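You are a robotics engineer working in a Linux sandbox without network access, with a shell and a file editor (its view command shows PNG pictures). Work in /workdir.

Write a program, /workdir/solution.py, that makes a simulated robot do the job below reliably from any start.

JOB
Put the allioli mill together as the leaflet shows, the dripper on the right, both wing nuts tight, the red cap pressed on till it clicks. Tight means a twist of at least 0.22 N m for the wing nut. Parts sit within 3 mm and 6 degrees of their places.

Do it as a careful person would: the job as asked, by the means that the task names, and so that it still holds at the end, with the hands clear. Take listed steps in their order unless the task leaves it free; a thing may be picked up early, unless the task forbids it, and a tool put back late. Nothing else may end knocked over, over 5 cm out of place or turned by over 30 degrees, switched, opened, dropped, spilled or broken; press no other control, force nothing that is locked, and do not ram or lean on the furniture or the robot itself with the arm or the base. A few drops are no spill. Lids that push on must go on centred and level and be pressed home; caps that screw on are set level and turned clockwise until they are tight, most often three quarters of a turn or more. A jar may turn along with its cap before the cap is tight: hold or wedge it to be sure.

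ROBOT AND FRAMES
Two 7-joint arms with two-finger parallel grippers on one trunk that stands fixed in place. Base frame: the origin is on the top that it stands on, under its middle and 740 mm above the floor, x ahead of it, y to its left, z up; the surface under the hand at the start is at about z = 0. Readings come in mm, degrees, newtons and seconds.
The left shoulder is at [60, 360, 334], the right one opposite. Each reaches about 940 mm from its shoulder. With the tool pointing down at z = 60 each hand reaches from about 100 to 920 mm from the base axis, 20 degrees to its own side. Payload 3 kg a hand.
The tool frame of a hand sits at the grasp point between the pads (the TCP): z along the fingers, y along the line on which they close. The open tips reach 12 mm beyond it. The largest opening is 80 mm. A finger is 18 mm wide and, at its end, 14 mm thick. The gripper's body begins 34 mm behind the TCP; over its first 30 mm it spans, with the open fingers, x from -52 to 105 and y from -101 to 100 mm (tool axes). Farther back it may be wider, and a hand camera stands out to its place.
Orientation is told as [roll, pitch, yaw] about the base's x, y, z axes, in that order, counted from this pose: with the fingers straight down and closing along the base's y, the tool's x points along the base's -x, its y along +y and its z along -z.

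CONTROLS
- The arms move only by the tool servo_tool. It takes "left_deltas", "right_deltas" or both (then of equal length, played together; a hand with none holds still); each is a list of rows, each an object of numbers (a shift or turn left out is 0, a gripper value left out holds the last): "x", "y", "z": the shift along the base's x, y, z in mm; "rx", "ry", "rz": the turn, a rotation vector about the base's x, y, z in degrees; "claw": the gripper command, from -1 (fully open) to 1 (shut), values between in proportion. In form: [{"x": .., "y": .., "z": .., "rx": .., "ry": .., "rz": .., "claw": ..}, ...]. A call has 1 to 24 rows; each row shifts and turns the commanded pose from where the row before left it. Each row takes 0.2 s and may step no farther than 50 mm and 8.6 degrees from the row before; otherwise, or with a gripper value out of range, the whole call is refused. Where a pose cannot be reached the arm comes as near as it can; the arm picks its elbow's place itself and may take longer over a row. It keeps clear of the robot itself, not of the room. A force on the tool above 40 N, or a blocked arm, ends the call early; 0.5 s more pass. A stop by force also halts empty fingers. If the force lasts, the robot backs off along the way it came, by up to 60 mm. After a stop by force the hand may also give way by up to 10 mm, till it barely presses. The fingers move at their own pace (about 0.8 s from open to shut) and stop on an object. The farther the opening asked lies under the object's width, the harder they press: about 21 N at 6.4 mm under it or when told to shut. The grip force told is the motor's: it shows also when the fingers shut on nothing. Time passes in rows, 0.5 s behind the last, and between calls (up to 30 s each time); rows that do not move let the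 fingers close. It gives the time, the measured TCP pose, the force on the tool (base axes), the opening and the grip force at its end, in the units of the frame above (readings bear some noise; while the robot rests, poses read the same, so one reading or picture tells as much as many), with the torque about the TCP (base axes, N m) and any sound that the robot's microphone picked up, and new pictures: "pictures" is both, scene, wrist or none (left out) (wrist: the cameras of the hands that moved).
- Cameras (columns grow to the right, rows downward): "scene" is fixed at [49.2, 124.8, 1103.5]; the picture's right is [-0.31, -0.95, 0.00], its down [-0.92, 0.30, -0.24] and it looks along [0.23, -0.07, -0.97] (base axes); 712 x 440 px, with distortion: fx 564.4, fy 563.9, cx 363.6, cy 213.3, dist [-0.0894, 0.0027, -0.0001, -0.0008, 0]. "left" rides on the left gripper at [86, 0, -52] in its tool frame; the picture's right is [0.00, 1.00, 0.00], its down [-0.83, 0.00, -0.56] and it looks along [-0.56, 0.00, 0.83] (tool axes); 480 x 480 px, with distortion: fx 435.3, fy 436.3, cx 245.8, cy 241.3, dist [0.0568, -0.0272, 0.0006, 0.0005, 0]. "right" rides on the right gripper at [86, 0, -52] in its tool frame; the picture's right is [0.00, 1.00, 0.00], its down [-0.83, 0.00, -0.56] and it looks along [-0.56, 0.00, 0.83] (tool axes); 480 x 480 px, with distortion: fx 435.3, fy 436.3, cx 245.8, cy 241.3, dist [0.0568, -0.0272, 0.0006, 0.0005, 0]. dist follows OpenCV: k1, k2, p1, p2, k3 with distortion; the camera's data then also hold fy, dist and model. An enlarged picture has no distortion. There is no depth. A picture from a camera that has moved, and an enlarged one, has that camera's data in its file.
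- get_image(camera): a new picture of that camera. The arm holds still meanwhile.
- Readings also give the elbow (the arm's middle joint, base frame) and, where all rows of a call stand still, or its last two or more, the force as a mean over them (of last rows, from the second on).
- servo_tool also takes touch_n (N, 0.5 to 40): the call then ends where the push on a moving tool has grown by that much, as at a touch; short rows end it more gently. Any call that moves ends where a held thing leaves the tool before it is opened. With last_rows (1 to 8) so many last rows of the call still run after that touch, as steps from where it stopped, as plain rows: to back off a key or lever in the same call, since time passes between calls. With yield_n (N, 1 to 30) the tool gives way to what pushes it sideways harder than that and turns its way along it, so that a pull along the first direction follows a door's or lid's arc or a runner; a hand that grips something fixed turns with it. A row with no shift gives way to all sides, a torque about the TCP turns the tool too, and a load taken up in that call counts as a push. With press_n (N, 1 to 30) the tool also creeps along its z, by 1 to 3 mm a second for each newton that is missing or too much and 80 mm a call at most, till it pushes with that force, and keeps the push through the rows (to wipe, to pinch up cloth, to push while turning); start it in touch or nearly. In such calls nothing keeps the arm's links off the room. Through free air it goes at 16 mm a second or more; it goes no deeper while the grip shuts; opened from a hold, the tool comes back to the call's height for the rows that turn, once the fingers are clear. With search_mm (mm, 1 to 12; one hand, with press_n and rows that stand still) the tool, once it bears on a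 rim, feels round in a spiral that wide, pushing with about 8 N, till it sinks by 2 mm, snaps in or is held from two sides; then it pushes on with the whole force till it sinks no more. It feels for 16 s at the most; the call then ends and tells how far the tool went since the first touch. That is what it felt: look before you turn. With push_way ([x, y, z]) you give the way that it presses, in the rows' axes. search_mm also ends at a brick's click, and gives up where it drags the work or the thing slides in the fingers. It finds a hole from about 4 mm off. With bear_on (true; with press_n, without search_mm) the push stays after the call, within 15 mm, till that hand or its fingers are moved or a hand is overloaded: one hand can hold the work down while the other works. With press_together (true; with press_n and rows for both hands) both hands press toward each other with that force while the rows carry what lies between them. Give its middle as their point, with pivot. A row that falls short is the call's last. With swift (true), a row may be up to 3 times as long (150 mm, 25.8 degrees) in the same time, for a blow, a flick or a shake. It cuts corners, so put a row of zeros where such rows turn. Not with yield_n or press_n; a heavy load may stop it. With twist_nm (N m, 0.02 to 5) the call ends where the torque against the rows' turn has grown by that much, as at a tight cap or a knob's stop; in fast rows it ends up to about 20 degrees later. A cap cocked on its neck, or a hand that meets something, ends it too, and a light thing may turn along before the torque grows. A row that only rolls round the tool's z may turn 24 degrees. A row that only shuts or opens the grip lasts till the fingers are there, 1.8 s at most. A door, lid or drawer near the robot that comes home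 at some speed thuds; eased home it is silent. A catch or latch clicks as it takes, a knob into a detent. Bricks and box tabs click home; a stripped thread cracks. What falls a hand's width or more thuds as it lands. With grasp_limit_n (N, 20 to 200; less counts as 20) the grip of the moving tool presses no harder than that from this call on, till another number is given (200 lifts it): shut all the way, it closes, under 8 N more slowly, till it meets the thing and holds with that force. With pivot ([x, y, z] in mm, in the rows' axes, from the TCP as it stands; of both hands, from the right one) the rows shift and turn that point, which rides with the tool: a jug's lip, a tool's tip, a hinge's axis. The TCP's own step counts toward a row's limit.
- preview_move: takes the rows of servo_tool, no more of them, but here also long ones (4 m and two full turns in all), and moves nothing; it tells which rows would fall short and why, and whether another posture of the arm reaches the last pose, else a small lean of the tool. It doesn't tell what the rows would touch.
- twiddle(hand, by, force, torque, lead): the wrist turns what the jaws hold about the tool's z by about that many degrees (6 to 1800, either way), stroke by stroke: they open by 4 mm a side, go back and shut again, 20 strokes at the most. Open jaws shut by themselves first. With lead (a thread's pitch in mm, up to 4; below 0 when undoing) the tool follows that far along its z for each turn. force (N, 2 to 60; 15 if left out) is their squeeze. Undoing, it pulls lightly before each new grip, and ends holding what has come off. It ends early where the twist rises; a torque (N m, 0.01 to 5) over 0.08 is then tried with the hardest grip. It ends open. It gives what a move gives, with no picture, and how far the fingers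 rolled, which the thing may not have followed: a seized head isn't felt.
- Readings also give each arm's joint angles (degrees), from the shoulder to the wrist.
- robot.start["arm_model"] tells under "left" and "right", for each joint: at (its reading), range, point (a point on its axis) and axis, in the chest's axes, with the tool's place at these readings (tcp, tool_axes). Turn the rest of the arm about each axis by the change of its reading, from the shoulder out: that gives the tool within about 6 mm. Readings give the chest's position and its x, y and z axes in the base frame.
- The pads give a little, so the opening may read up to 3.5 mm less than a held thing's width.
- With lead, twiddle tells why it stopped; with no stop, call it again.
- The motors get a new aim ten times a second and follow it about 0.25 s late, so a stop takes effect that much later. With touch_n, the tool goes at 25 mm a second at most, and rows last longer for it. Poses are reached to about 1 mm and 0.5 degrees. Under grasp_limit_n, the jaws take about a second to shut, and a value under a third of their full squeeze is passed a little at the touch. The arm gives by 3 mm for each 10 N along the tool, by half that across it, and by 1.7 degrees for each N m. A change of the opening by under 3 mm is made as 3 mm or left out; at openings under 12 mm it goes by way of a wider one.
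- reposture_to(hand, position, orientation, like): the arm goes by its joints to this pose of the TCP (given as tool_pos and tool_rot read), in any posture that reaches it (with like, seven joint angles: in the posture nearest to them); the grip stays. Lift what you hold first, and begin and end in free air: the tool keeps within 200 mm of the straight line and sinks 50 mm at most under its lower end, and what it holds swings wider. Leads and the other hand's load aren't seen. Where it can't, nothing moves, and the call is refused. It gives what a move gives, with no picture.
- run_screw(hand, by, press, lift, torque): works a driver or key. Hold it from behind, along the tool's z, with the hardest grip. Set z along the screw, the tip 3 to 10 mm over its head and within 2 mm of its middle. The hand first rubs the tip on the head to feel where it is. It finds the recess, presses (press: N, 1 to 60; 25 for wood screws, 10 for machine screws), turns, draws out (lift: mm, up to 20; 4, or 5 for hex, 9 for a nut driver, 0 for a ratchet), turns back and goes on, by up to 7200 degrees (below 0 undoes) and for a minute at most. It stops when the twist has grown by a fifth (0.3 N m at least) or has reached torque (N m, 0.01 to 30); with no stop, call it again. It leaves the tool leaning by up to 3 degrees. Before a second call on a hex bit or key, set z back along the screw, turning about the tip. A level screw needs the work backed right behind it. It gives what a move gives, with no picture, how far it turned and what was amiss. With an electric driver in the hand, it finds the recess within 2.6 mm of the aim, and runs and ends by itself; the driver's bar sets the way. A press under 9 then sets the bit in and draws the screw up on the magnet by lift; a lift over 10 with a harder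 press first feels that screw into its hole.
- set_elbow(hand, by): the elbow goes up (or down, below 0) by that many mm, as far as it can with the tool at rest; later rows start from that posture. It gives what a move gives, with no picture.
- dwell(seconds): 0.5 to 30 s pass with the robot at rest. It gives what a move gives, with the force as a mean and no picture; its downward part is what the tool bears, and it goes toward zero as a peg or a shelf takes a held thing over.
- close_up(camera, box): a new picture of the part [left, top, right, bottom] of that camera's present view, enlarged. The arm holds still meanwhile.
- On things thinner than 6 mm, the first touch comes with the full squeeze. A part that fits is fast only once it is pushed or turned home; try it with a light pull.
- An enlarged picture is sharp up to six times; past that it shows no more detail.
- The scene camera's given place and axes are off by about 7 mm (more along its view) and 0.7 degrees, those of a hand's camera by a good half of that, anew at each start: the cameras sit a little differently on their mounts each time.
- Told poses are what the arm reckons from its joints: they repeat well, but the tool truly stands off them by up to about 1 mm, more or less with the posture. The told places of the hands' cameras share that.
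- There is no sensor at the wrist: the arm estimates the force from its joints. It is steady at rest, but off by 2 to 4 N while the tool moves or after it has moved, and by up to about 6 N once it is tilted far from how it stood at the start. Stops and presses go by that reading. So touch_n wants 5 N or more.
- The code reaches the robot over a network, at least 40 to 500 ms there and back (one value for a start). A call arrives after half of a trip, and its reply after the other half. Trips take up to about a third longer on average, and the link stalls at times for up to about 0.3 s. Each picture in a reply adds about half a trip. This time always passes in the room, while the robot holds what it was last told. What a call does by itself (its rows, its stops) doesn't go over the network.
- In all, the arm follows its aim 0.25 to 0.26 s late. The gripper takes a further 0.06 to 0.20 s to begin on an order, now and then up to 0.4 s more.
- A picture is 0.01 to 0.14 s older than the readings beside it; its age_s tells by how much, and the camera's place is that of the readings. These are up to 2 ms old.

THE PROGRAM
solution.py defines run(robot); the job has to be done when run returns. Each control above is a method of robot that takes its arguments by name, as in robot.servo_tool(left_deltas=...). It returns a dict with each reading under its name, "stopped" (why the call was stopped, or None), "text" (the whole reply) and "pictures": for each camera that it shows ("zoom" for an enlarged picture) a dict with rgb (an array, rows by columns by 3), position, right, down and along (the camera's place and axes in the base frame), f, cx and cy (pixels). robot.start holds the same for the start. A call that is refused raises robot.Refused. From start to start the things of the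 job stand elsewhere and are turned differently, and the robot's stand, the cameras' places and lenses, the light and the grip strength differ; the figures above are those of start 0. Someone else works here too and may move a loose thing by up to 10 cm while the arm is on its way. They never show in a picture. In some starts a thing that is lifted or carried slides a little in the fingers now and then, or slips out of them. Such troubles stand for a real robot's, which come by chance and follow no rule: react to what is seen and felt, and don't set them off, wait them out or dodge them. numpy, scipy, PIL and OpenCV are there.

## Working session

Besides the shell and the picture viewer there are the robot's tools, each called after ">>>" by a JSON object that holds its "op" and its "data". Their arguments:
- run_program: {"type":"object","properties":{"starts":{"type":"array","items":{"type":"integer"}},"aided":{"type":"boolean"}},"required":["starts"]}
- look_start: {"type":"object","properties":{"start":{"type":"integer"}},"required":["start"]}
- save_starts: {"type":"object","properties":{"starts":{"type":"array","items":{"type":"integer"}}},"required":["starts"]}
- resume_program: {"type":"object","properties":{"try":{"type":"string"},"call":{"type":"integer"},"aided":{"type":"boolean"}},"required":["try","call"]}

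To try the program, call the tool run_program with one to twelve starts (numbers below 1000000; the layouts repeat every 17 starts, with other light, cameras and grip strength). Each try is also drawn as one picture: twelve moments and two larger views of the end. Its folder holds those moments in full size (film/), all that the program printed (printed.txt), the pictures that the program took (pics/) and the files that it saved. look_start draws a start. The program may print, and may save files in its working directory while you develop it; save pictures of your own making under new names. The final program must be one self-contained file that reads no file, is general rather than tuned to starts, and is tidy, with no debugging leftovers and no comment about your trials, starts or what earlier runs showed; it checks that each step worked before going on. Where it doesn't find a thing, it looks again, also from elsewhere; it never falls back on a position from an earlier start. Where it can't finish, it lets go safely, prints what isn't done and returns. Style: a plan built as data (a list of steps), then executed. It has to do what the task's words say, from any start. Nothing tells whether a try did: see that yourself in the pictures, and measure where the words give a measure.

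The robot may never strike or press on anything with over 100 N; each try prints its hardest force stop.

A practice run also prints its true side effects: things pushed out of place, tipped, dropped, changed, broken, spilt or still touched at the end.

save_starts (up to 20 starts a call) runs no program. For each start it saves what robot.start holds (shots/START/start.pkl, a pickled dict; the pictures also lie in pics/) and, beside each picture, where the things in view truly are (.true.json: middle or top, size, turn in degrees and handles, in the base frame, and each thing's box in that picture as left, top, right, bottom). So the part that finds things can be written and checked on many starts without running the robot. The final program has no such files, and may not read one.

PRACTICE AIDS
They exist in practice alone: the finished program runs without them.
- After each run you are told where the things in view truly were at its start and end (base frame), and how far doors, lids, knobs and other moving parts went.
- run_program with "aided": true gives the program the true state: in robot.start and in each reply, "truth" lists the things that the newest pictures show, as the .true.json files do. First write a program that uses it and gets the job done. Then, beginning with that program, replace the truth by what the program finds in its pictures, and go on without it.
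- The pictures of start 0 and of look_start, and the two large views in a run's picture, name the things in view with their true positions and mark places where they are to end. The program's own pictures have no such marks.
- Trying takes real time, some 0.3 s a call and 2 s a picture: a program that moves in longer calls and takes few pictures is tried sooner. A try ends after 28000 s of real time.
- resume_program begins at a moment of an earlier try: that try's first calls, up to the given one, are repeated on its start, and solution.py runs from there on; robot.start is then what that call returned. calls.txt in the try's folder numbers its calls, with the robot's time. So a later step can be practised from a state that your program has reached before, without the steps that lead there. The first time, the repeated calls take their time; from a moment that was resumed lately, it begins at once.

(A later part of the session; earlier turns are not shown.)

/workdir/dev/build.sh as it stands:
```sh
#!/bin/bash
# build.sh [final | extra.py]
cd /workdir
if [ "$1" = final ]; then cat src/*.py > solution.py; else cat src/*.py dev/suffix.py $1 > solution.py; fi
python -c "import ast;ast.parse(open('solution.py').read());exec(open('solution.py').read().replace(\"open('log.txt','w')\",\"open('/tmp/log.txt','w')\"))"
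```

```bash
cd /workdir; grep -v "fit f" runs/078_start323/log.txt | cut -c1-215 | sed -n 1,75p
```

```text
[  0     0] >> finding the parts
[260     0] >> dripper
[261   553]     servo r 1  [381.3, -197.3, 409.2] [0.0, 33.9, 0.3] F [-1.9, 4.3, 0.4] Mz 0.23 op 80.0   
[262   553]   identify i004 dripper ((180, 0), [313.6, -63.8, 0.3], 0, 0, 0.92) 10s true []
[263   553]   identify i005 dripper ((180, 0), [313.9, -63.3, 0.5], 0, 0, 0.99) 8s true []
[265   573]     servo r 1  [381.3, -197.3, 409.2] [0.0, 33.9, 0.3] F [-1.8, 4.6, 0.6] Mz 0.26 op 32.9   
[266   577]     servo r 17  [314.2, -83.8, 112.5] [0.4, -19.9, 89.9] F [-1.4, 1.1, 1.3] Mz 0.21 op 32.9 [55, 0, -1, 161, 73, 13, -108]  
[266   577]  approach ('dripper', 'right', (180, 0), 'pinch', 0, 450, 21, [0.0, 0.0], 'yaw', 90, 'lean', -20, 'open', 33, 'room 12.4 strain 0.00') 4.7s
[268   579]     servo r 4 {'touch_n': 8.0} [312.4, -78.3, 94.6] [0.5, -19.8, 89.9] F [-1.5, 0.4, 1.7] Mz 0.03 op 32.9   
[269   581]     servo r 9 {'touch_n': 8.0} [312.5, -64.8, 56.5] [0.2, -20.2, 89.9] F [-1.7, 1.3, 0.1] Mz -0.05 op 32.9 [59, 14, -3, 151, 99, 12, -131]  
[271   582]     servo r 1  [312.6, -64.1, 55.5] [-0.2, -20.0, 90.1] F [-1.5, 1.1, 0.2] Mz 0.04 op 32.9   
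[272   583]     servo r 1  [312.6, -63.9, 55.4] [-0.2, -20.0, 90.1] F [-1.8, 0.7, 0.2] Mz 0.03 op 32.9   
[273   584]     servo r 1  [312.3, -63.9, 56.4] [-0.2, -20.0, 90.1] F [-1.8, 1.1, -0.2] Mz 0.03 op 32.9   
[274   586]     servo r 1  [312.3, -63.9, 56.2] [-0.2, -19.9, 90.1] F [-1.8, 1.1, -0.2] Mz 0.01 op 12.1   
[275   587]     servo r 3  [312.3, -64.3, 68.0] [-0.2, -20.0, 90.1] F [-2.1, 1.5, -1.4] Mz -0.1 op 12.1   
[277   594]     servo r 24  [475.8, -317.3, 170.3] [-0.4, 43.0, -29.8] F [-3.9, 1.8, 0.9] Mz -0.09 op 12.1 [-3, 15, 1, 125, 18, 81, 18]  
[278   596]     servo r 4  [476.0, -317.5, 58.2] [-0.5, 43.0, -30.0] F [-3.2, 2.8, 0.9] Mz -0.02 op 12.1   
[279   598]     servo r 8 {'touch_n': 6.0} [475.1, -317.5, 43.6] [-0.6, 43.0, -30.2] F [-2.2, 1.5, 1.9] Mz 0.07 op 12.1   
[280   599]     servo r 1  [475.1, -317.5, 43.6] [-0.6, 43.0, -30.2] F [-2.3, 1.4, 2.1] Mz 0.07 op 33.2   
[281   600]     servo r 3  [484.6, -323.2, 55.1] [-0.6, 43.0, -30.3] F [-3.4, 2.4, 0.9] Mz -0.01 op 33.2   
[282   602]     servo r 2  [511.0, -337.4, 87.5] [-0.6, 43.0, -30.2] F [-3.9, 2.9, -0.2] Mz 0.0 op 33.2   
[284   605]     servo r 12  [380.6, -197.3, 409.6] [-0.2, 34.1, 0.0] F [-1.9, 3.1, 0.7] Mz 0.26 op 33.2 [8, -15, 10, 121, 13, 106, 18]  
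[285   606]     servo r 1  [380.9, -197.4, 409.4] [-0.1, 34.2, 0.0] F [-1.9, 3.2, 0.6] Mz 0.26 op 80.0   
[286   606]   identify i011 dripper ((66, 0), [459.3, -306.1, 0.3], 146, 2, 0.82) 8s true []
[287   606]   identify i012 dripper ((66, 0), [458.8, -306.1, 0.7], 147, 1, 0.9) 5s true []
[289   622]     servo r 1  [380.9, -197.4, 409.4] [-0.1, 34.2, 0.0] F [-2.0, 3.2, 0.6] Mz 0.27 op 56.1   
[290   626]     servo r 11  [441.5, -294.6, 79.5] [0.3, -19.9, -32.6] F [-0.4, 1.9, -0.4] Mz 0.24 op 56.1 [-76, -46, 113, 154, 94, 22, -13]  
[290   626]  approach ('dripper', 'right', (66, 0), 'pinch', 0, 180, 40, [0.0, 0.0], 'yaw', -33, 'lean', -20, 'open', 56, 'room 6.7 strain 0.00') 4.0s
[292   629]     servo r 5 {'touch_n': 8.0} [447.1, -300.9, 59.4] [-0.2, -19.9, -32.9] F [-0.3, 2.4, 0.6] Mz 0.1 op 56.1   
[293   631]     servo r 8 {'touch_n': 8.0} [457.7, -307.9, 21.7] [-0.3, -20.3, -32.9] F [-0.5, 0.9, 0.3] Mz 0.28 op 56.1   
[295   632]     servo r 1  [457.7, -307.9, 21.8] [-0.2, -20.3, -32.9] F [-0.5, 0.9, 0.3] Mz 0.28 op 56.1   
[296   633]     servo r 1  [458.4, -307.9, 21.8] [0.1, -20.0, -33.5] F [-0.8, 1.5, 0.7] Mz 0.13 op 56.1   
[297   634]     servo r 1  [458.0, -308.8, 22.0] [0.1, -20.0, -33.4] F [-0.3, 1.7, 0.5] Mz 0.08 op 56.1   
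[298   636]     servo r 1  [458.2, -308.5, 22.0] [0.1, -20.0, -33.4] F [-0.4, 1.6, 0.5] Mz 0.11 op 39.4   
[299   637]     servo r 3  [458.2, -308.6, 33.5] [0.1, -20.0, -33.4] F [0.1, 2.3, -2.8] Mz -0.07 op 39.4   
[301   640]     servo r 12  [436.3, -311.1, 300.4] [0.1, -20.1, -33.4] F [-0.4, 0.7, -0.7] Mz -0.01 op 39.4 [-46, -63, 60, 158, 50, 55, 8]  
[302   642]     set_e r 0 {'hand': 'right', 'by': 400} [436.4, -310.9, 300.0] [0.2, -20.1, -33.4] F [-0.4, 0.7, -0.6] Mz 0.06 op 39.4 [-8, -37, 21, 162, -2, 38, 45]  right hand out of reach, approached as far as the
[304   648]     servo r 24  [353.0, -80.1, 267.2] [-0.5, 20.0, 134.3] F [-0.8, 0.1, -0.8] Mz 0.05 op 39.4 [39, -19, 11, 149, -21, 52, -72]  
[305   654]     servo r 17  [299.3, 67.1, 186.5] [-0.9, 45.0, -119.3] F [-0.2, 0.6, 0.7] Mz 0.17 op 39.4 [144, -43, -96, 147, -132, 28, -85]  
[308   656]     servo r 3  [301.6, 65.5, 175.0] [-2.2, 47.3, -120.4] F [-1.7, 1.4, 0.3] Mz -0.02 op 39.4   
[309   657]     servo r 1  [301.6, 65.6, 175.1] [-2.2, 47.3, -120.4] F [-1.7, 1.4, 0.3] Mz -0.02 op 39.4   
[310   658]     servo r 1  [301.0, 65.4, 174.3] [-2.2, 47.3, -120.4] F [-1.2, 0.9, 0.1] Mz -0.06 op 39.4   
[311   661]     servo r 14 {'touch_n': 6.0} [300.4, 64.4, 158.1] [-2.0, 47.1, -120.2] F [-1.9, -0.4, 0.5] Mz 0.0 op 39.4 [147, -49, -101, 148, -142, 32, -81] STOP stopped in row 10 (right hand): touch
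[312   662]     servo r 5 {'press_n': 10} [300.6, 64.2, 150.1] [-2.5, 47.4, -120.5] F [-2.4, -3.2, 2.5] Mz 0.05 op 39.4   
[313   663]     servo r 1  [300.2, 65.6, 150.3] [-2.5, 47.4, -120.5] F [-1.6, -0.6, 1.6] Mz 0.1 op 56.4   
[314   664]     servo r 2  [295.8, 55.5, 160.4] [-2.5, 47.4, -120.5] F [-1.0, 0.3, 0.0] Mz -0.1 op 56.4   
[315   666]     servo r 2  [280.5, 25.6, 190.3] [-2.5, 47.4, -120.5] F [-1.1, 0.3, -1.3] Mz -0.04 op 56.4   
[316   666]  measure ('CHECK', 'dripper', [-0.3, -0.5, 0.3], 0.5, 0.2) 0.6s
[316   666] >> dripper lid
[318   672]     servo r 24  [344.6, -118.7, 367.1] [-0.5, 38.8, 85.1] F [-1.1, 3.2, -0.4] Mz 0.2 op 56.4 [94, -15, -39, 126, -26, 102, -23]  
[319   675]     servo r 12  [379.2, -197.4, 408.4] [0.0, 34.2, -0.3] F [-2.4, 3.1, -0.3] Mz 0.28 op 56.4 [73, -23, -46, 122, 2, 103, 34]  
[320   678]     repos r 0 {'hand': 'right'} [378.7, -197.0, 408.1] [-0.2, 34.1, -0.5] F [-2.0, 2.9, 1.1] Mz 0.37 op 56.4 [8, -15, 11, 122, 13, 106, 18]  
[321   679]     servo r 1  [378.7, -197.0, 408.0] [-0.2, 34.1, -0.5] F [-2.0, 2.9, 1.0] Mz 0.38 op 80.0   
[324   681]     servo r 1  [378.7, -197.0, 408.0] [-0.2, 34.1, -0.5] F [-2.0, 2.9, 1.0] Mz 0.38 op 28.8   
[325   684]     servo r 11  [289.7, -131.1, 83.9] [0.2, 0.4, 30.1] F [-0.4, 1.7, 0.5] Mz 0.02 op 28.8 [17, -1, 29, 169, 3, 12, 13]  
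[325   684]  approach ('dripper lid', 'right', None, 'pinch', 0, 30, 13, [0.0, 0.0], 'yaw', 30, 'lean', 0, 'open', np.float64(29.0), 'room 22.0 strain 0.54') 1.8s
[327   686]     servo r 5 {'touch_n': 8.0} [288.4, -130.4, 63.2] [-0.1, -0.1, 30.0] F [-1.6, 1.1, 0.3] Mz 0.37 op 28.8   
[328   688]     servo r 8 {'touch_n': 8.0} [289.1, -130.4, 23.6] [0.0, 0.0, 30.0] F [-0.9, 2.5, 0.1] Mz 0.2 op 28.8   
[330   690]     servo r 1  [288.0, -130.1, 23.8] [0.0, 0.0, 30.0] F [-0.7, 2.1, -0.1] Mz 0.17 op 28.8   
[331   691]     servo r 1  [288.0, -130.1, 23.9] [0.0, 0.0, 30.0] F [-0.8, 1.9, 0.5] Mz 0.16 op 11.8   
[332   692]     servo r 3  [287.8, -130.3, 35.6] [0.0, 0.0, 30.0] F [-1.4, 2.4, -1.8] Mz -0.01 op 11.8   
[334   697]     servo r 19  [300.2, 67.4, 197.7] [-0.1, -0.1, 90.1] F [-0.2, 1.0, 1.0] Mz 0.18 op 11.8 [27, 2, 34, 138, -2, 40, -28]  
[337   699]     servo r 2  [300.5, 66.3, 189.0] [0.0, 0.0, 90.0] F [-0.5, 1.4, 1.2] Mz 0.18 op 11.8   
[338   702]     servo r 7 {'touch_n': 6.0} [300.7, 66.3, 178.9] [0.0, -0.1, 90.0] F [-1.2, 1.9, 2.6] Mz 0.07 op 11.8  STOP stopped in row 7 (right hand): touch
[339   704]     servo r 10 {'press_n': 15} [300.8, 66.5, 178.7] [-0.1, -0.1, 90.0] F [-2.0, 0.4, 14.2] Mz 0.08 op 11.8 [27, 5, 33, 139, -5, 37, -26]  
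[340   706]     servo r 1  [300.8, 66.6, 178.7] [0.0, -0.1, 90.0] F [-0.9, 2.0, 1.6] Mz 0.07 op 28.8   
[341   707]     servo r 2  [300.1, 65.5, 188.0] [0.0, -0.1, 90.0] F [-0.9, 1.5, -0.2] Mz -0.11 op 28.8   
[342   708]     servo r 2  [300.4, 66.1, 233.0] [-0.1, -0.1, 90.0] F [-2.0, 2.1, -1.1] Mz 0.03 op 28.8   
[343   708]  measure ('CHECK', 'dripper lid', [0.6, 0.1, 0.2], 0.5, 0.2) 0.7s
[344   709]     servo r 1  [300.4, 66.1, 232.6] [-0.1, -0.1, 90.0] F [-2.0, 2.1, -0.9] Mz 0.04 op 28.8   
[345   713]     servo r 13 {'touch_n': 15.0} [300.3, 65.7, 293.1] [-0.1, 0.0, 90.0] F [-1.5, 0.8, -0.6] Mz 0.04 op 28.8 [27, -9, 33, 133, 6, 54, -34]  
[347   717]     servo r 17  [339.3, -509.9, 450.2] [0.3, 33.9, -0.1] F [-2.3, 2.9, 1.3] Mz 0.15 op 28.8 [-12, -23, -6, 123, -13, 112, -19]  
[347   717] >> The mill is put together.
```

```bash
cd /workdir; cat dev/drops.py; echo ------; cat dev/drops2.py; echo -----; cat dev/rec.sh dev/brief.sh
```

```text
# drop test: leans the hand and opens the fingers soon after the lift
_DROP=dict(_DROPS) if '_DROPS' in globals() else {'wing nut':1,'dripper lid':1,'crank':1,'red cap':1}
_RNG=np.random.default_rng()
_carry=Fitter.carry
def _dc(self,hand,pose,above):
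    nm=hand.load.kind.name
    if _DROP.get(nm,0)>0 and not hand.load.kind.lying and hand.pose.p[2]<180:
        for lean in (_RNG.uniform(25,60),40,20,0):
            top=Pose(hand.aim.p+(_RNG.uniform(60,110)+max(0,hand.load.kind.sunk))*UP,hand.aim.R); goal=Pose(top.p,tool_axes(hand_yaw(top),lean))
            if self.room.is_open(hand,top,goal,5) and hand.can_reach(top,goal):
                _DROP[nm]-=1; hand.move(top,goal,step=30.0)
                hand.open_to(min(80,hand.opening+25)); hand.play([{'z':0.0}]*5,hand.aim)
                _log('  DROPPED',nm,'at',_r(hand.pose.p),round(lean)); raise Trouble('test drop')
    return _carry(self,hand,pose,above)
Fitter.carry=_dc
PLAN=[s for s in PLAN if type(s) is not Tighten]
------
# drop test: opens the fingers somewhere on the way
_DROP=dict(_DROPS); _RNG=np.random.default_rng(); _carry=Fitter.carry
def _dc(self,hand,pose,above):
    nm=hand.load.kind.name
    if _DROP.get(nm,0)>0 and not hand.load.kind.lying and hand.pose.p[2]<200:
        tool=pose@hand.grip.inverse(); route=self.room.route(hand,tool.raised(above),then=[tool])
        if route:
            poses=hand.way(route,30.0,8.0); k=min(len(poses)-2,int(_RNG.integers(*_ROWS))); _DROP[nm]-=1
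            d=direction(_RNG.random()*360)*_RNG.uniform(5,22)*(poses[k].p[2]>poses[0].p[2]+60); poses[k],poses[k+1]=poses[k].shifted(d/2),poses[k+1].shifted(d); rows=rows_through(poses[:k+2]); rows[-2].update(claw_row(min(80,hand.opening+14)))
            hand.play(rows+[{'z':0.0}]*5,poses[k+1])
            _log('  DROPPED',nm,'at',_r(hand.pose.p),k,len(poses)); raise Trouble('test drop')
    return _carry(self,hand,pose,above)
Fitter.carry=_dc
PLAN=[s for s in PLAN if type(s) is not Tighten and not any(w in s.name for w in globals().get('_SKIP',()))][:globals().get('_LAST',99)]
-----
#!/bin/bash
# rec.sh RUN: the story from the first drop on
cd /workdir; sed -n '/DROPPED\|left the tool; the commanded pose is now the measured one$/,$p' runs/$1*/log.txt | grep -E ">>|DROPPED|identify|approach|STOP heard" | grep -v -E "short|CHECK" | sed -e 's/np.float64//g; s/, /,/g; s/  */ /g; s/wing nut/nut/g; s/.pinch.,/p/; s/.yaw.,/y/; s/.lean.,/l/; s/.open.,//' | cut -c1-${W:-170} | head -${2:-60}
#!/bin/bash
# brief.sh run from-call to-call : log without the routine refresh fits
cd /workdir/runs/$1*; python - "$2" "${3:-9999}" <<'P'
import sys,re,os
a,b=int(sys.argv[1]),int(sys.argv[2]); W=int(os.environ.get('W',200)); L=[l.rstrip() for l in open('log.txt')]
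out=[]; calls={}
for l in L:
    m=re.match(r'\[\s*(\d+)',l)
    if m and ' fit f' in l: calls[m.group(1)]=calls.get(m.group(1),0)+1
c=0
for l in L:
    m=re.match(r'\[\s*(\d+)',l); c=int(m.group(1)) if m else c
    if not a<=c<=b: continue
    if ' fit f' in l and calls[m.group(1)]>3 and float(re.search(r'sup (\S+)',l).group(1))>0.6: continue
    if re.search(r'servo . [1-9] +\[',l) and 'STOP' not in l and not os.environ.get('ALL'): continue
    print(re.sub(r' +',' ',l.replace(', ',','))[:W])
P
```

```bash
cd /workdir; cp -r src /tmp/src_078; dev/build.sh
```

```text
(no output)
```

>>> {"op": "run_program", "data": {"starts": [333,334,335,336,337,338,339,340,341,342,343,344]}}

```text
start 333: the program ran to its end; ended at 845 s after 485 calls; force stops 0; side effects: none; picture: runs/079_start333/film.png
truly, at the start (base frame, mm): small yellow mortar middle [241.0, 202.0, 31.0], turned -93.0 degrees; splash ring middle [381.0, 306.0, 13.0], turned -86.0 degrees; mill bridge middle [502.0, 280.0, 21.0], turned -81.0 degrees; amber oil dripper middle [411.0, -278.0, 47.0], turned -95.0 degrees; dripper lid middle [211.0, -174.0, 12.0], turned -89.0 degrees; beater middle [403.0, -363.0, 97.0], turned -95.0 degrees; green crank middle [195.0, -255.0, 20.0], turned -125.0 degrees; wing nut middle [287.0, -205.0, 11.0], turned -95.0 degrees; red hub cap middle [339.0, -193.0, 9.0], turned -127.0 degrees; bridge rest middle [502.0, 280.0, 7.0], turned -81.0 degrees; beater holder middle [407.0, -323.0, 49.0], turned -95.0 degrees; allioli mill leaflet middle [590.0, -54.0, 133.0], turned -88.0 degrees
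truly, at the end (base frame, mm): small yellow mortar middle [300.0, 0.0, 49.0], turned -108.0 degrees; splash ring middle [300.0, 0.0, 86.0], turned -129.0 degrees; mill bridge middle [301.0, 1.0, 113.0], turned -90.0 degrees; amber oil dripper middle [300.0, -35.0, 129.0], turned -66.0 degrees; dripper lid middle [301.0, -34.0, 164.0], turned -165.0 degrees; beater middle [301.0, 1.0, 119.0], turned -89.0 degrees; green crank middle [301.0, 25.0, 200.0], turned -90.0 degrees; wing nut middle [300.0, -85.0, 131.0], turned 129.0 degrees; wing nut middle [300.0, 85.0, 131.0], turned 137.0 degrees; red hub cap middle [301.0, 1.0, 200.0], turned -111.0 degrees
The mill is put together.

start 334: the program ran to its end; ended at 1045 s after 473 calls; force stops 0; side effects: none; picture: runs/079_start334/film.png
truly, at the start (base frame, mm): small yellow mortar middle [298.0, 315.0, 31.0], turned -102.0 degrees; splash ring middle [211.0, 457.0, 13.0], turned -76.0 degrees; mill bridge middle [423.0, 352.0, 21.0], turned -84.0 degrees; amber oil dripper middle [411.0, -117.0, 47.0], turned -61.0 degrees; dripper lid middle [324.0, -187.0, 12.0], turned -104.0 degrees; beater middle [453.0, -192.0, 97.0], turned -61.0 degrees; green crank middle [185.0, -200.0, 20.0], turned -98.0 degrees; wing nut middle [140.0, 35.0, 11.0], turned -122.0 degrees; wing nut middle [254.0, -82.0, 11.0], turned -70.0 degrees; red hub cap middle [265.0, -167.0, 9.0], turned -121.0 degrees; allioli mill leaflet middle [599.0, 171.0, 133.0], turned -84.0 degrees; bridge rest middle [423.0, 352.0, 7.0], turned -84.0 degrees; beater holder middle [433.0, -157.0, 49.0], turned -61.0 degrees
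truly, at the end (base frame, mm): small yellow mortar middle [300.0, 100.0, 49.0], turned -146.0 degrees; splash ring middle [300.0, 100.0, 86.0], turned -166.0 degrees; mill bridge middle [301.0, 100.0, 113.0], turned -90.0 degrees; amber oil dripper middle [301.0, 65.0, 129.0], turned -61.0 degrees; dripper lid middle [301.0, 65.0, 164.0], turned -60.0 degrees; beater middle [301.0, 101.0, 119.0], turned -90.0 degrees; green crank middle [301.0, 125.0, 200.0], turned -90.0 degrees; wing nut middle [300.0, 15.0, 131.0], turned -30.0 degrees; wing nut middle [300.0, 185.0, 131.0], turned 149.0 degrees; red hub cap middle [301.0, 101.0, 200.0], turned -92.0 degrees
right wing nut: the wing nut is not where it was
The mill is put together.

start 335: the program ran to its end; ended at 864 s after 479 calls; force stops 0; side effects: none; picture: runs/079_start335/film.png
truly, at the start (base frame, mm): small yellow mortar middle [302.0, 191.0, 31.0], turned -81.0 degrees; splash ring middle [265.0, 369.0, 13.0], turned -84.0 degrees; mill bridge middle [427.0, 306.0, 21.0], turned -97.0 degrees; amber oil dripper middle [422.0, -126.0, 47.0], turned -108.0 degrees; dripper lid middle [303.0, -293.0, 12.0], turned -111.0 degrees; beater middle [395.0, -207.0, 97.0], turned -108.0 degrees; green crank middle [420.0, -392.0, 20.0], turned -130.0 degrees; wing nut middle [249.0, -205.0, 11.0], turned -107.0 degrees; wing nut middle [291.0, -174.0, 11.0], turned -86.0 degrees; red hub cap middle [144.0, -192.0, 9.0], turned -56.0 degrees; allioli mill leaflet middle [607.0, 83.0, 133.0], turned -91.0 degrees; beater holder middle [407.0, -169.0, 49.0], turned -108.0 degrees; bridge rest middle [427.0, 306.0, 7.0], turned -97.0 degrees
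truly, at the end (base frame, mm): small yellow mortar middle [301.0, 0.0, 49.0], turned -96.0 degrees; splash ring middle [301.0, -1.0, 86.0], turned -158.0 degrees; mill bridge middle [300.0, -1.0, 113.0], turned -90.0 degrees; amber oil dripper middle [301.0, -36.0, 129.0], turned -123.0 degrees; dripper lid middle [301.0, -35.0, 164.0], turned -141.0 degrees; beater middle [300.0, 0.0, 119.0], turned -90.0 degrees; green crank middle [301.0, 24.0, 200.0], turned -90.0 degrees; wing nut middle [300.0, 85.0, 131.0], turned -16.0 degrees; wing nut middle [300.0, -85.0, 131.0], turned 163.0 degrees; red hub cap middle [300.0, 0.0, 200.0], turned -15.0 degrees
right wing nut: the left hand was stopped: stopped in row 6 (left hand): the held thing left the tool; the commanded pose is now t
The mill is put together.

start 336: the program ran to its end; ended at 850 s after 471 calls; force stops 0; side effects: none; picture: runs/079_start336/film.png
truly, at the start (base frame, mm): small yellow mortar middle [325.0, 192.0, 31.0], turned -84.0 degrees; splash ring middle [268.0, 387.0, 13.0], turned -85.0 degrees; mill bridge middle [484.0, 281.0, 21.0], turned -86.0 degrees; amber oil dripper middle [419.0, -185.0, 47.0], turned -93.0 degrees; dripper lid middle [285.0, -211.0, 12.0], turned -74.0 degrees; beater middle [415.0, -270.0, 97.0], turned -93.0 degrees; wing nut middle [432.0, -108.0, 11.0], turned -51.0 degrees; red hub cap middle [364.0, -357.0, 9.0], turned -99.0 degrees; beater holder middle [417.0, -230.0, 49.0], turned -93.0 degrees; allioli mill leaflet middle [573.0, -47.0, 133.0], turned -90.0 degrees; bridge rest middle [484.0, 281.0, 7.0], turned -86.0 degrees
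truly, at the end (base frame, mm): small yellow mortar middle [300.0, 0.0, 49.0], turned -100.0 degrees; splash ring middle [301.0, -1.0, 86.0], turned -158.0 degrees; mill bridge middle [300.0, 1.0, 113.0], turned -90.0 degrees; amber oil dripper middle [301.0, -35.0, 129.0], turned -47.0 degrees; dripper lid middle [301.0, -34.0, 164.0], turned -59.0 degrees; beater middle [300.0, 1.0, 119.0], turned -90.0 degrees; green crank middle [300.0, 25.0, 200.0], turned -90.0 degrees; wing nut middle [300.0, 85.0, 131.0], turned -179.0 degrees; wing nut middle [300.0, -85.0, 131.0], turned 153.0 degrees; red hub cap middle [300.0, 1.0, 200.0], turned -55.0 degrees
The mill is put together.

start 337: the program ran to its end; ended at 883 s after 468 calls; force stops 0; side effects: none; picture: runs/079_start337/film.png
truly, at the start (base frame, mm): small yellow mortar middle [239.0, 215.0, 31.0], turned -60.0 degrees; splash ring middle [270.0, 377.0, 13.0], turned -113.0 degrees; mill bridge middle [429.0, 276.0, 21.0], turned -98.0 degrees; amber oil dripper middle [499.0, -230.0, 47.0], turned -91.0 degrees; dripper lid middle [325.0, -261.0, 12.0], turned -121.0 degrees; beater middle [498.0, -315.0, 97.0], turned -91.0 degrees; green crank middle [267.0, -397.0, 20.0], turned -118.0 degrees; wing nut middle [228.0, -162.0, 11.0], turned -107.0 degrees; wing nut middle [427.0, -159.0, 11.0], turned -48.0 degrees; red hub cap middle [382.0, -216.0, 9.0], turned -102.0 degrees; beater holder middle [499.0, -275.0, 49.0], turned -91.0 degrees; allioli mill leaflet middle [588.0, 60.0, 133.0], turned -89.0 degrees; bridge rest middle [429.0, 276.0, 7.0], turned -98.0 degrees
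truly, at the end (base frame, mm): small yellow mortar middle [300.0, 0.0, 49.0], turned -59.0 degrees; splash ring middle [300.0, 0.0, 86.0], turned 174.0 degrees; mill bridge middle [300.0, 0.0, 113.0], turned -91.0 degrees; amber oil dripper middle [300.0, -36.0, 129.0], turned -61.0 degrees; dripper lid middle [300.0, -35.0, 164.0], turned -76.0 degrees; beater middle [300.0, 0.0, 119.0], turned -89.0 degrees; green crank middle [300.0, 24.0, 200.0], turned -90.0 degrees; wing nut middle [300.0, -85.0, 131.0], turned -8.0 degrees; wing nut middle [300.0, 85.0, 131.0], turned -77.0 degrees; red hub cap middle [300.0, 0.0, 200.0], turned -57.0 degrees
The mill is put together.

start 338: the program ran to its end; ended at 898 s after 468 calls; force stops 0; side effects: none; picture: runs/079_start338/film.png
truly, at the start (base frame, mm): small yellow mortar middle [310.0, 227.0, 31.0], turned -79.0 degrees; splash ring middle [329.0, 385.0, 13.0], turned -78.0 degrees; mill bridge middle [532.0, 235.0, 21.0], turned -101.0 degrees; amber oil dripper middle [418.0, -242.0, 47.0], turned -98.0 degrees; dripper lid middle [255.0, -192.0, 12.0], turned -56.0 degrees; beater middle [406.0, -326.0, 97.0], turned -98.0 degrees; green crank middle [221.0, -398.0, 20.0], turned -89.0 degrees; wing nut middle [132.0, -134.0, 11.0], turned -119.0 degrees; wing nut middle [418.0, -66.0, 11.0], turned -100.0 degrees; red hub cap middle [336.0, -243.0, 9.0], turned -79.0 degrees; allioli mill leaflet middle [605.0, -108.0, 133.0], turned -95.0 degrees; beater holder middle [412.0, -286.0, 49.0], turned -98.0 degrees; bridge rest middle [532.0, 235.0, 7.0], turned -101.0 degrees
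truly, at the end (base frame, mm): small yellow mortar middle [300.0, 0.0, 49.0], turned -98.0 degrees; splash ring middle [301.0, -1.0, 86.0], turned -144.0 degrees; mill bridge middle [300.0, -1.0, 113.0], turned -90.0 degrees; amber oil dripper middle [300.0, -36.0, 129.0], turned -69.0 degrees; dripper lid middle [300.0, -36.0, 164.0], turned -101.0 degrees; beater middle [300.0, -1.0, 119.0], turned -91.0 degrees; green crank middle [301.0, 23.0, 200.0], turned -91.0 degrees; wing nut middle [300.0, -85.0, 131.0], turned 123.0 degrees; wing nut middle [300.0, 85.0, 131.0], turned 54.0 degrees; red hub cap middle [300.0, -1.0, 200.0], turned 145.0 degrees
The mill is put together.

start 339: the program ran to its end; ended at 727 s after 430 calls; force stops 0; side effects: none; picture: runs/079_start339/film.png
truly, at the start (base frame, mm): small yellow mortar middle [203.0, 169.0, 31.0], turned -79.0 degrees; splash ring middle [292.0, 330.0, 13.0], turned -74.0 degrees; mill bridge middle [441.0, 206.0, 21.0], turned -96.0 degrees; amber oil dripper middle [462.0, -164.0, 47.0], turned -113.0 degrees; dripper lid middle [335.0, -295.0, 12.0], turned -58.0 degrees; beater middle [429.0, -243.0, 97.0], turned -113.0 degrees; green crank middle [414.0, -384.0, 20.0], turned -91.0 degrees; wing nut middle [236.0, -179.0, 11.0], turned -67.0 degrees; wing nut middle [338.0, -175.0, 11.0], turned -60.0 degrees; red hub cap middle [285.0, -202.0, 9.0], turned -68.0 degrees; allioli mill leaflet middle [626.0, 51.0, 133.0], turned -89.0 degrees; beater holder middle [444.0, -206.0, 49.0], turned -113.0 degrees; bridge rest middle [441.0, 206.0, 7.0], turned -96.0 degrees
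truly, at the end (base frame, mm): small yellow mortar middle [300.0, 0.0, 49.0], turned -155.0 degrees; splash ring middle [301.0, 0.0, 86.0], turned -119.0 degrees; mill bridge middle [300.0, 0.0, 113.0], turned -90.0 degrees; amber oil dripper middle [301.0, -36.0, 129.0], turned -98.0 degrees; dripper lid middle [301.0, -35.0, 164.0], turned 47.0 degrees; beater middle [300.0, 0.0, 119.0], turned -90.0 degrees; green crank middle [301.0, 24.0, 200.0], turned -90.0 degrees; wing nut middle [300.0, -85.0, 131.0], turned -8.0 degrees; wing nut middle [300.0, 85.0, 131.0], turned -67.0 degrees; red hub cap middle [300.0, 0.0, 200.0], turned -23.0 degrees
The mill is put together.

start 340: the program ran to its end; ended at 730 s after 405 calls; force stops 0; side effects: none; picture: runs/079_start340/film.png
truly, at the start (base frame, mm): small yellow mortar middle [292.0, 303.0, 31.0], turned -114.0 degrees; splash ring middle [233.0, 464.0, 13.0], turned -101.0 degrees; mill bridge middle [431.0, 369.0, 21.0], turned -94.0 degrees; amber oil dripper middle [392.0, -64.0, 47.0], turned -89.0 degrees; dripper lid middle [287.0, -132.0, 12.0], turned -102.0 degrees; beater middle [393.0, -149.0, 97.0], turned -89.0 degrees; green crank middle [190.0, -218.0, 20.0], turned -143.0 degrees; wing nut middle [262.0, -73.0, 11.0], turned -87.0 degrees; wing nut middle [201.0, -9.0, 11.0], turned -55.0 degrees; red hub cap middle [277.0, -184.0, 9.0], turned -87.0 degrees; allioli mill leaflet middle [588.0, 101.0, 133.0], turned -92.0 degrees; bridge rest middle [431.0, 369.0, 7.0], turned -94.0 degrees; beater holder middle [393.0, -109.0, 49.0], turned -89.0 degrees
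truly, at the end (base frame, mm): small yellow mortar middle [300.0, 100.0, 49.0], turned -143.0 degrees; splash ring middle [300.0, 100.0, 86.0], turned 170.0 degrees; mill bridge middle [300.0, 100.0, 113.0], turned -90.0 degrees; amber oil dripper middle [300.0, 64.0, 129.0], turned -89.0 degrees; dripper lid middle [300.0, 65.0, 164.0], turned -42.0 degrees; beater middle [300.0, 100.0, 119.0], turned -91.0 degrees; green crank middle [300.0, 124.0, 200.0], turned -91.0 degrees; wing nut middle [300.0, 185.0, 131.0], turned 166.0 degrees; wing nut middle [300.0, 15.0, 131.0], turned -134.0 degrees; red hub cap middle [300.0, 100.0, 200.0], turned -57.0 degrees
The mill is put together.

start 341: the program ran to its end; ended at 902 s after 490 calls; force stops 0; side effects: none; picture: runs/079_start341/film.png
truly, at the start (base frame, mm): small yellow mortar middle [189.0, 196.0, 31.0], turned -85.0 degrees; splash ring middle [424.0, 368.0, 13.0], turned -77.0 degrees; mill bridge middle [375.0, 192.0, 21.0], turned -56.0 degrees; amber oil dripper middle [452.0, -174.0, 47.0], turned -118.0 degrees; dripper lid middle [320.0, -280.0, 12.0], turned -88.0 degrees; beater middle [413.0, -249.0, 97.0], turned -118.0 degrees; green crank middle [335.0, -400.0, 20.0], turned -98.0 degrees; wing nut middle [237.0, -196.0, 11.0], turned -94.0 degrees; wing nut middle [185.0, -104.0, 11.0], turned -44.0 degrees; red hub cap middle [225.0, -324.0, 9.0], turned -76.0 degrees; allioli mill leaflet middle [625.0, 46.0, 133.0], turned -90.0 degrees; beater holder middle [431.0, -214.0, 49.0], turned -118.0 degrees; bridge rest middle [375.0, 192.0, 7.0], turned -56.0 degrees
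truly, at the end (base frame, mm): small yellow mortar middle [300.0, 0.0, 49.0], turned -85.0 degrees; splash ring middle [300.0, -1.0, 86.0], turned -123.0 degrees; mill bridge middle [300.0, 0.0, 113.0], turned -90.0 degrees; amber oil dripper middle [301.0, -35.0, 129.0], turned -103.0 degrees; dripper lid middle [301.0, -35.0, 164.0], turned -1.0 degrees; beater middle [300.0, 0.0, 119.0], turned -91.0 degrees; green crank middle [301.0, 24.0, 200.0], turned -91.0 degrees; wing nut middle [300.0, 85.0, 131.0], turned -61.0 degrees; wing nut middle [300.0, -85.0, 131.0], turned 134.0 degrees; red hub cap middle [300.0, 0.0, 200.0], turned -62.0 degrees
The mill is put together.

start 342: the program ran to its end; ended at 1229 s after 614 calls; force stops 0; side effects: none; picture: runs/079_start342/film.png
truly, at the start (base frame, mm): small yellow mortar middle [203.0, 205.0, 31.0], turned -86.0 degrees; splash ring middle [277.0, 366.0, 13.0], turned -86.0 degrees; mill bridge middle [423.0, 317.0, 21.0], turned -93.0 degrees; amber oil dripper middle [417.0, -235.0, 47.0], turned -87.0 degrees; dripper lid middle [306.0, -265.0, 12.0], turned -96.0 degrees; beater middle [422.0, -320.0, 97.0], turned -87.0 degrees; green crank middle [242.0, -388.0, 20.0], turned -106.0 degrees; wing nut middle [252.0, -227.0, 11.0], turned -80.0 degrees; wing nut middle [202.0, -157.0, 11.0], turned -77.0 degrees; red hub cap middle [188.0, -327.0, 9.0], turned -84.0 degrees; allioli mill leaflet middle [590.0, 20.0, 133.0], turned -88.0 degrees; beater holder middle [419.0, -280.0, 49.0], turned -87.0 degrees; bridge rest middle [423.0, 317.0, 7.0], turned -93.0 degrees
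truly, at the end (base frame, mm): small yellow mortar middle [301.0, 0.0, 49.0], turned -87.0 degrees; splash ring middle [302.0, -1.0, 86.0], turned -147.0 degrees; mill bridge middle [300.0, -1.0, 113.0], turned -90.0 degrees; amber oil dripper middle [301.0, -36.0, 129.0], turned -57.0 degrees; dripper lid middle [300.0, -36.0, 164.0], turned -26.0 degrees; beater middle [300.0, -1.0, 119.0], turned -91.0 degrees; green crank middle [301.0, 24.0, 200.0], turned -91.0 degrees; wing nut middle [300.0, 85.0, 131.0], turned 93.0 degrees; wing nut middle [300.0, -85.0, 131.0], turned -37.0 degrees; red hub cap middle [300.0, -1.0, 200.0], turned -146.0 degrees
bridge: the left hand was stopped: stopped in row 1 (left hand): the held thing left the tool; the commanded pose is now the measu
crank: the right hand was stopped: stopped in row 9 (right hand): the held thing left the tool; the commanded pose is now the meas
crank: the right hand was stopped: stopped in row 5 (right hand): the held thing left the tool; the commanded pose is now the meas
The mill is put together.

start 343: the program ran to its end; ended at 917 s after 469 calls; force stops 0; side effects: none; picture: runs/079_start343/film.png
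truly, at the start (base frame, mm): small yellow mortar middle [226.0, 226.0, 31.0], turned -80.0 degrees; splash ring middle [223.0, 378.0, 13.0], turned -79.0 degrees; mill bridge middle [438.0, 266.0, 21.0], turned -87.0 degrees; amber oil dripper middle [474.0, -254.0, 47.0], turned -100.0 degrees; dripper lid middle [308.0, -289.0, 12.0], turned -97.0 degrees; beater middle [459.0, -337.0, 97.0], turned -100.0 degrees; green crank middle [359.0, -401.0, 20.0], turned -93.0 degrees; wing nut middle [210.0, -148.0, 11.0], turned -139.0 degrees; wing nut middle [451.0, -100.0, 11.0], turned -48.0 degrees; red hub cap middle [292.0, -187.0, 9.0], turned -71.0 degrees; allioli mill leaflet middle [602.0, 84.0, 133.0], turned -89.0 degrees; beater holder middle [466.0, -298.0, 49.0], turned -100.0 degrees; bridge rest middle [438.0, 266.0, 7.0], turned -87.0 degrees
truly, at the end (base frame, mm): small yellow mortar middle [300.0, 0.0, 49.0], turned -94.0 degrees; splash ring middle [299.0, -1.0, 86.0], turned -167.0 degrees; mill bridge middle [300.0, 0.0, 113.0], turned -90.0 degrees; amber oil dripper middle [301.0, -36.0, 129.0], turned -71.0 degrees; dripper lid middle [301.0, -36.0, 164.0], turned -67.0 degrees; beater middle [300.0, 0.0, 119.0], turned -88.0 degrees; green crank middle [299.0, 24.0, 200.0], turned -88.0 degrees; wing nut middle [300.0, -85.0, 131.0], turned -34.0 degrees; wing nut middle [300.0, 85.0, 131.0], turned -125.0 degrees; red hub cap middle [300.0, 0.0, 200.0], turned -56.0 degrees
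The mill is put together.

start 344: the program ran to its end; ended at 1704 s after 684 calls; force stops 0; side effects: none; picture: runs/079_start344/film.png
truly, at the start (base frame, mm): small yellow mortar middle [269.0, 182.0, 31.0], turned -86.0 degrees; splash ring middle [331.0, 390.0, 13.0], turned -57.0 degrees; mill bridge middle [468.0, 299.0, 21.0], turned -87.0 degrees; amber oil dripper middle [430.0, -215.0, 47.0], turned -88.0 degrees; dripper lid middle [326.0, -267.0, 12.0], turned -105.0 degrees; beater middle [432.0, -300.0, 97.0], turned -88.0 degrees; green crank middle [328.0, -373.0, 20.0], turned -143.0 degrees; wing nut middle [241.0, -211.0, 11.0], turned -37.0 degrees; red hub cap middle [176.0, -326.0, 9.0], turned -98.0 degrees; allioli mill leaflet middle [610.0, -56.0, 133.0], turned -92.0 degrees; beater holder middle [431.0, -260.0, 49.0], turned -88.0 degrees; bridge rest middle [468.0, 299.0, 7.0], turned -87.0 degrees
truly, at the end (base frame, mm): small yellow mortar middle [300.0, 0.0, 49.0], turned -118.0 degrees; splash ring middle [301.0, 0.0, 86.0], turned -118.0 degrees; mill bridge middle [300.0, 0.0, 113.0], turned -90.0 degrees; amber oil dripper middle [300.0, -35.0, 129.0], turned -58.0 degrees; dripper lid middle [301.0, -35.0, 164.0], turned -135.0 degrees; beater middle [301.0, 1.0, 119.0], turned -92.0 degrees; green crank middle [301.0, 25.0, 200.0], turned -92.0 degrees; wing nut middle [300.0, -85.0, 131.0], turned 171.0 degrees; wing nut middle [300.0, 85.0, 131.0], turned -11.0 degrees; red hub cap middle [301.0, 1.0, 200.0], turned -115.0 degrees
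right wing nut: the right hand was stopped: stopped in row 19 (right hand): the held thing left the tool; the commanded pose is no
right wing nut: the right hand was stopped: stopped in row 10 (right hand): the held thing left the tool; the commanded pose is no
right wing nut: the fingers met something beside the wing nut
crank: the right hand was stopped: stopped in row 8 (right hand): the held thing left the tool; the commanded pose is now the meas
The mill is put together.
```

```bash
cd /workdir; dev/build.sh final; awk 'length>120' solution.py; diff /tmp/final_063.py solution.py; cp solution.py /tmp/final_080.py; md5sum solution.py
```

```text
282,283c282,284
< Falls = namedtuple('Falls', 'waist width attitudes')
< Falls.__doc__ = """Where and how wide a fallen part is pinched, and each (tilt, spin) in which it may lie."""
---
> Falls = namedtuple('Falls', 'waist width attitudes headstand', defaults=(None,))
> Falls.__doc__ = """Where and how wide a fallen part is pinched, and each (tilt, spin) in which it may lie.
> headstand: the pinch for a part that, upside down, is too tall to be taken by its waist."""
394c395
<     falls=Falls((0, 0, 51), 40, [(66, 0), (90, 0), (180, 0)]))
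---
>     falls=Falls((0, 0, 51), 40, [(66, 0), (90, 0), (180, 0)], Pinch(height=48, floor=41, width=21, margin=6, give=12)))
459c460
<         between = y[(abs(x) < 11) & (z > rise - 11)]
---
>         between = y[(abs(x) < 11) & (z > rise - 17)]
479a481,482
>     if tilt == 180 and part.falls.headstand:
>         pinch = part.falls.headstand
1051c1054,1055
<     stand: what it rests in until it is taken; seat: where it was last meant to go."""
---
>     stand: what it rests in until it is taken; seat: where it was last meant to go;
>     detours: how many times running it has been taken only to be put elsewhere."""
1054c1058,1059
<         self.loose, self.lost, self.stand, self.seat, self.failed_tools = loose, False, None, None, []
---
>         self.loose, self.lost, self.stand, self.seat = loose, False, None, None
>         self.failed_tools, self.detours = [], 0
1474c1479
<         offers, detour = [], 3 if thing.kind.lying else 2
---
>         offers, detour = [], (3 if thing.kind.lying else 2) + thing.detours
1651c1656,1658
<             self.pick(self.hover(self.locate(kind, fitting_hand), fitting_hand))
---
>             grasp = self.hover(self.locate(kind, fitting_hand), fitting_hand)
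>             self.pick(grasp)
>             grasp.thing.detours = 0 if serves(grasp, fitting_hand) else grasp.thing.detours + 1
e3b90a7ae3d521eff36d79919c3e8216  solution.py
```

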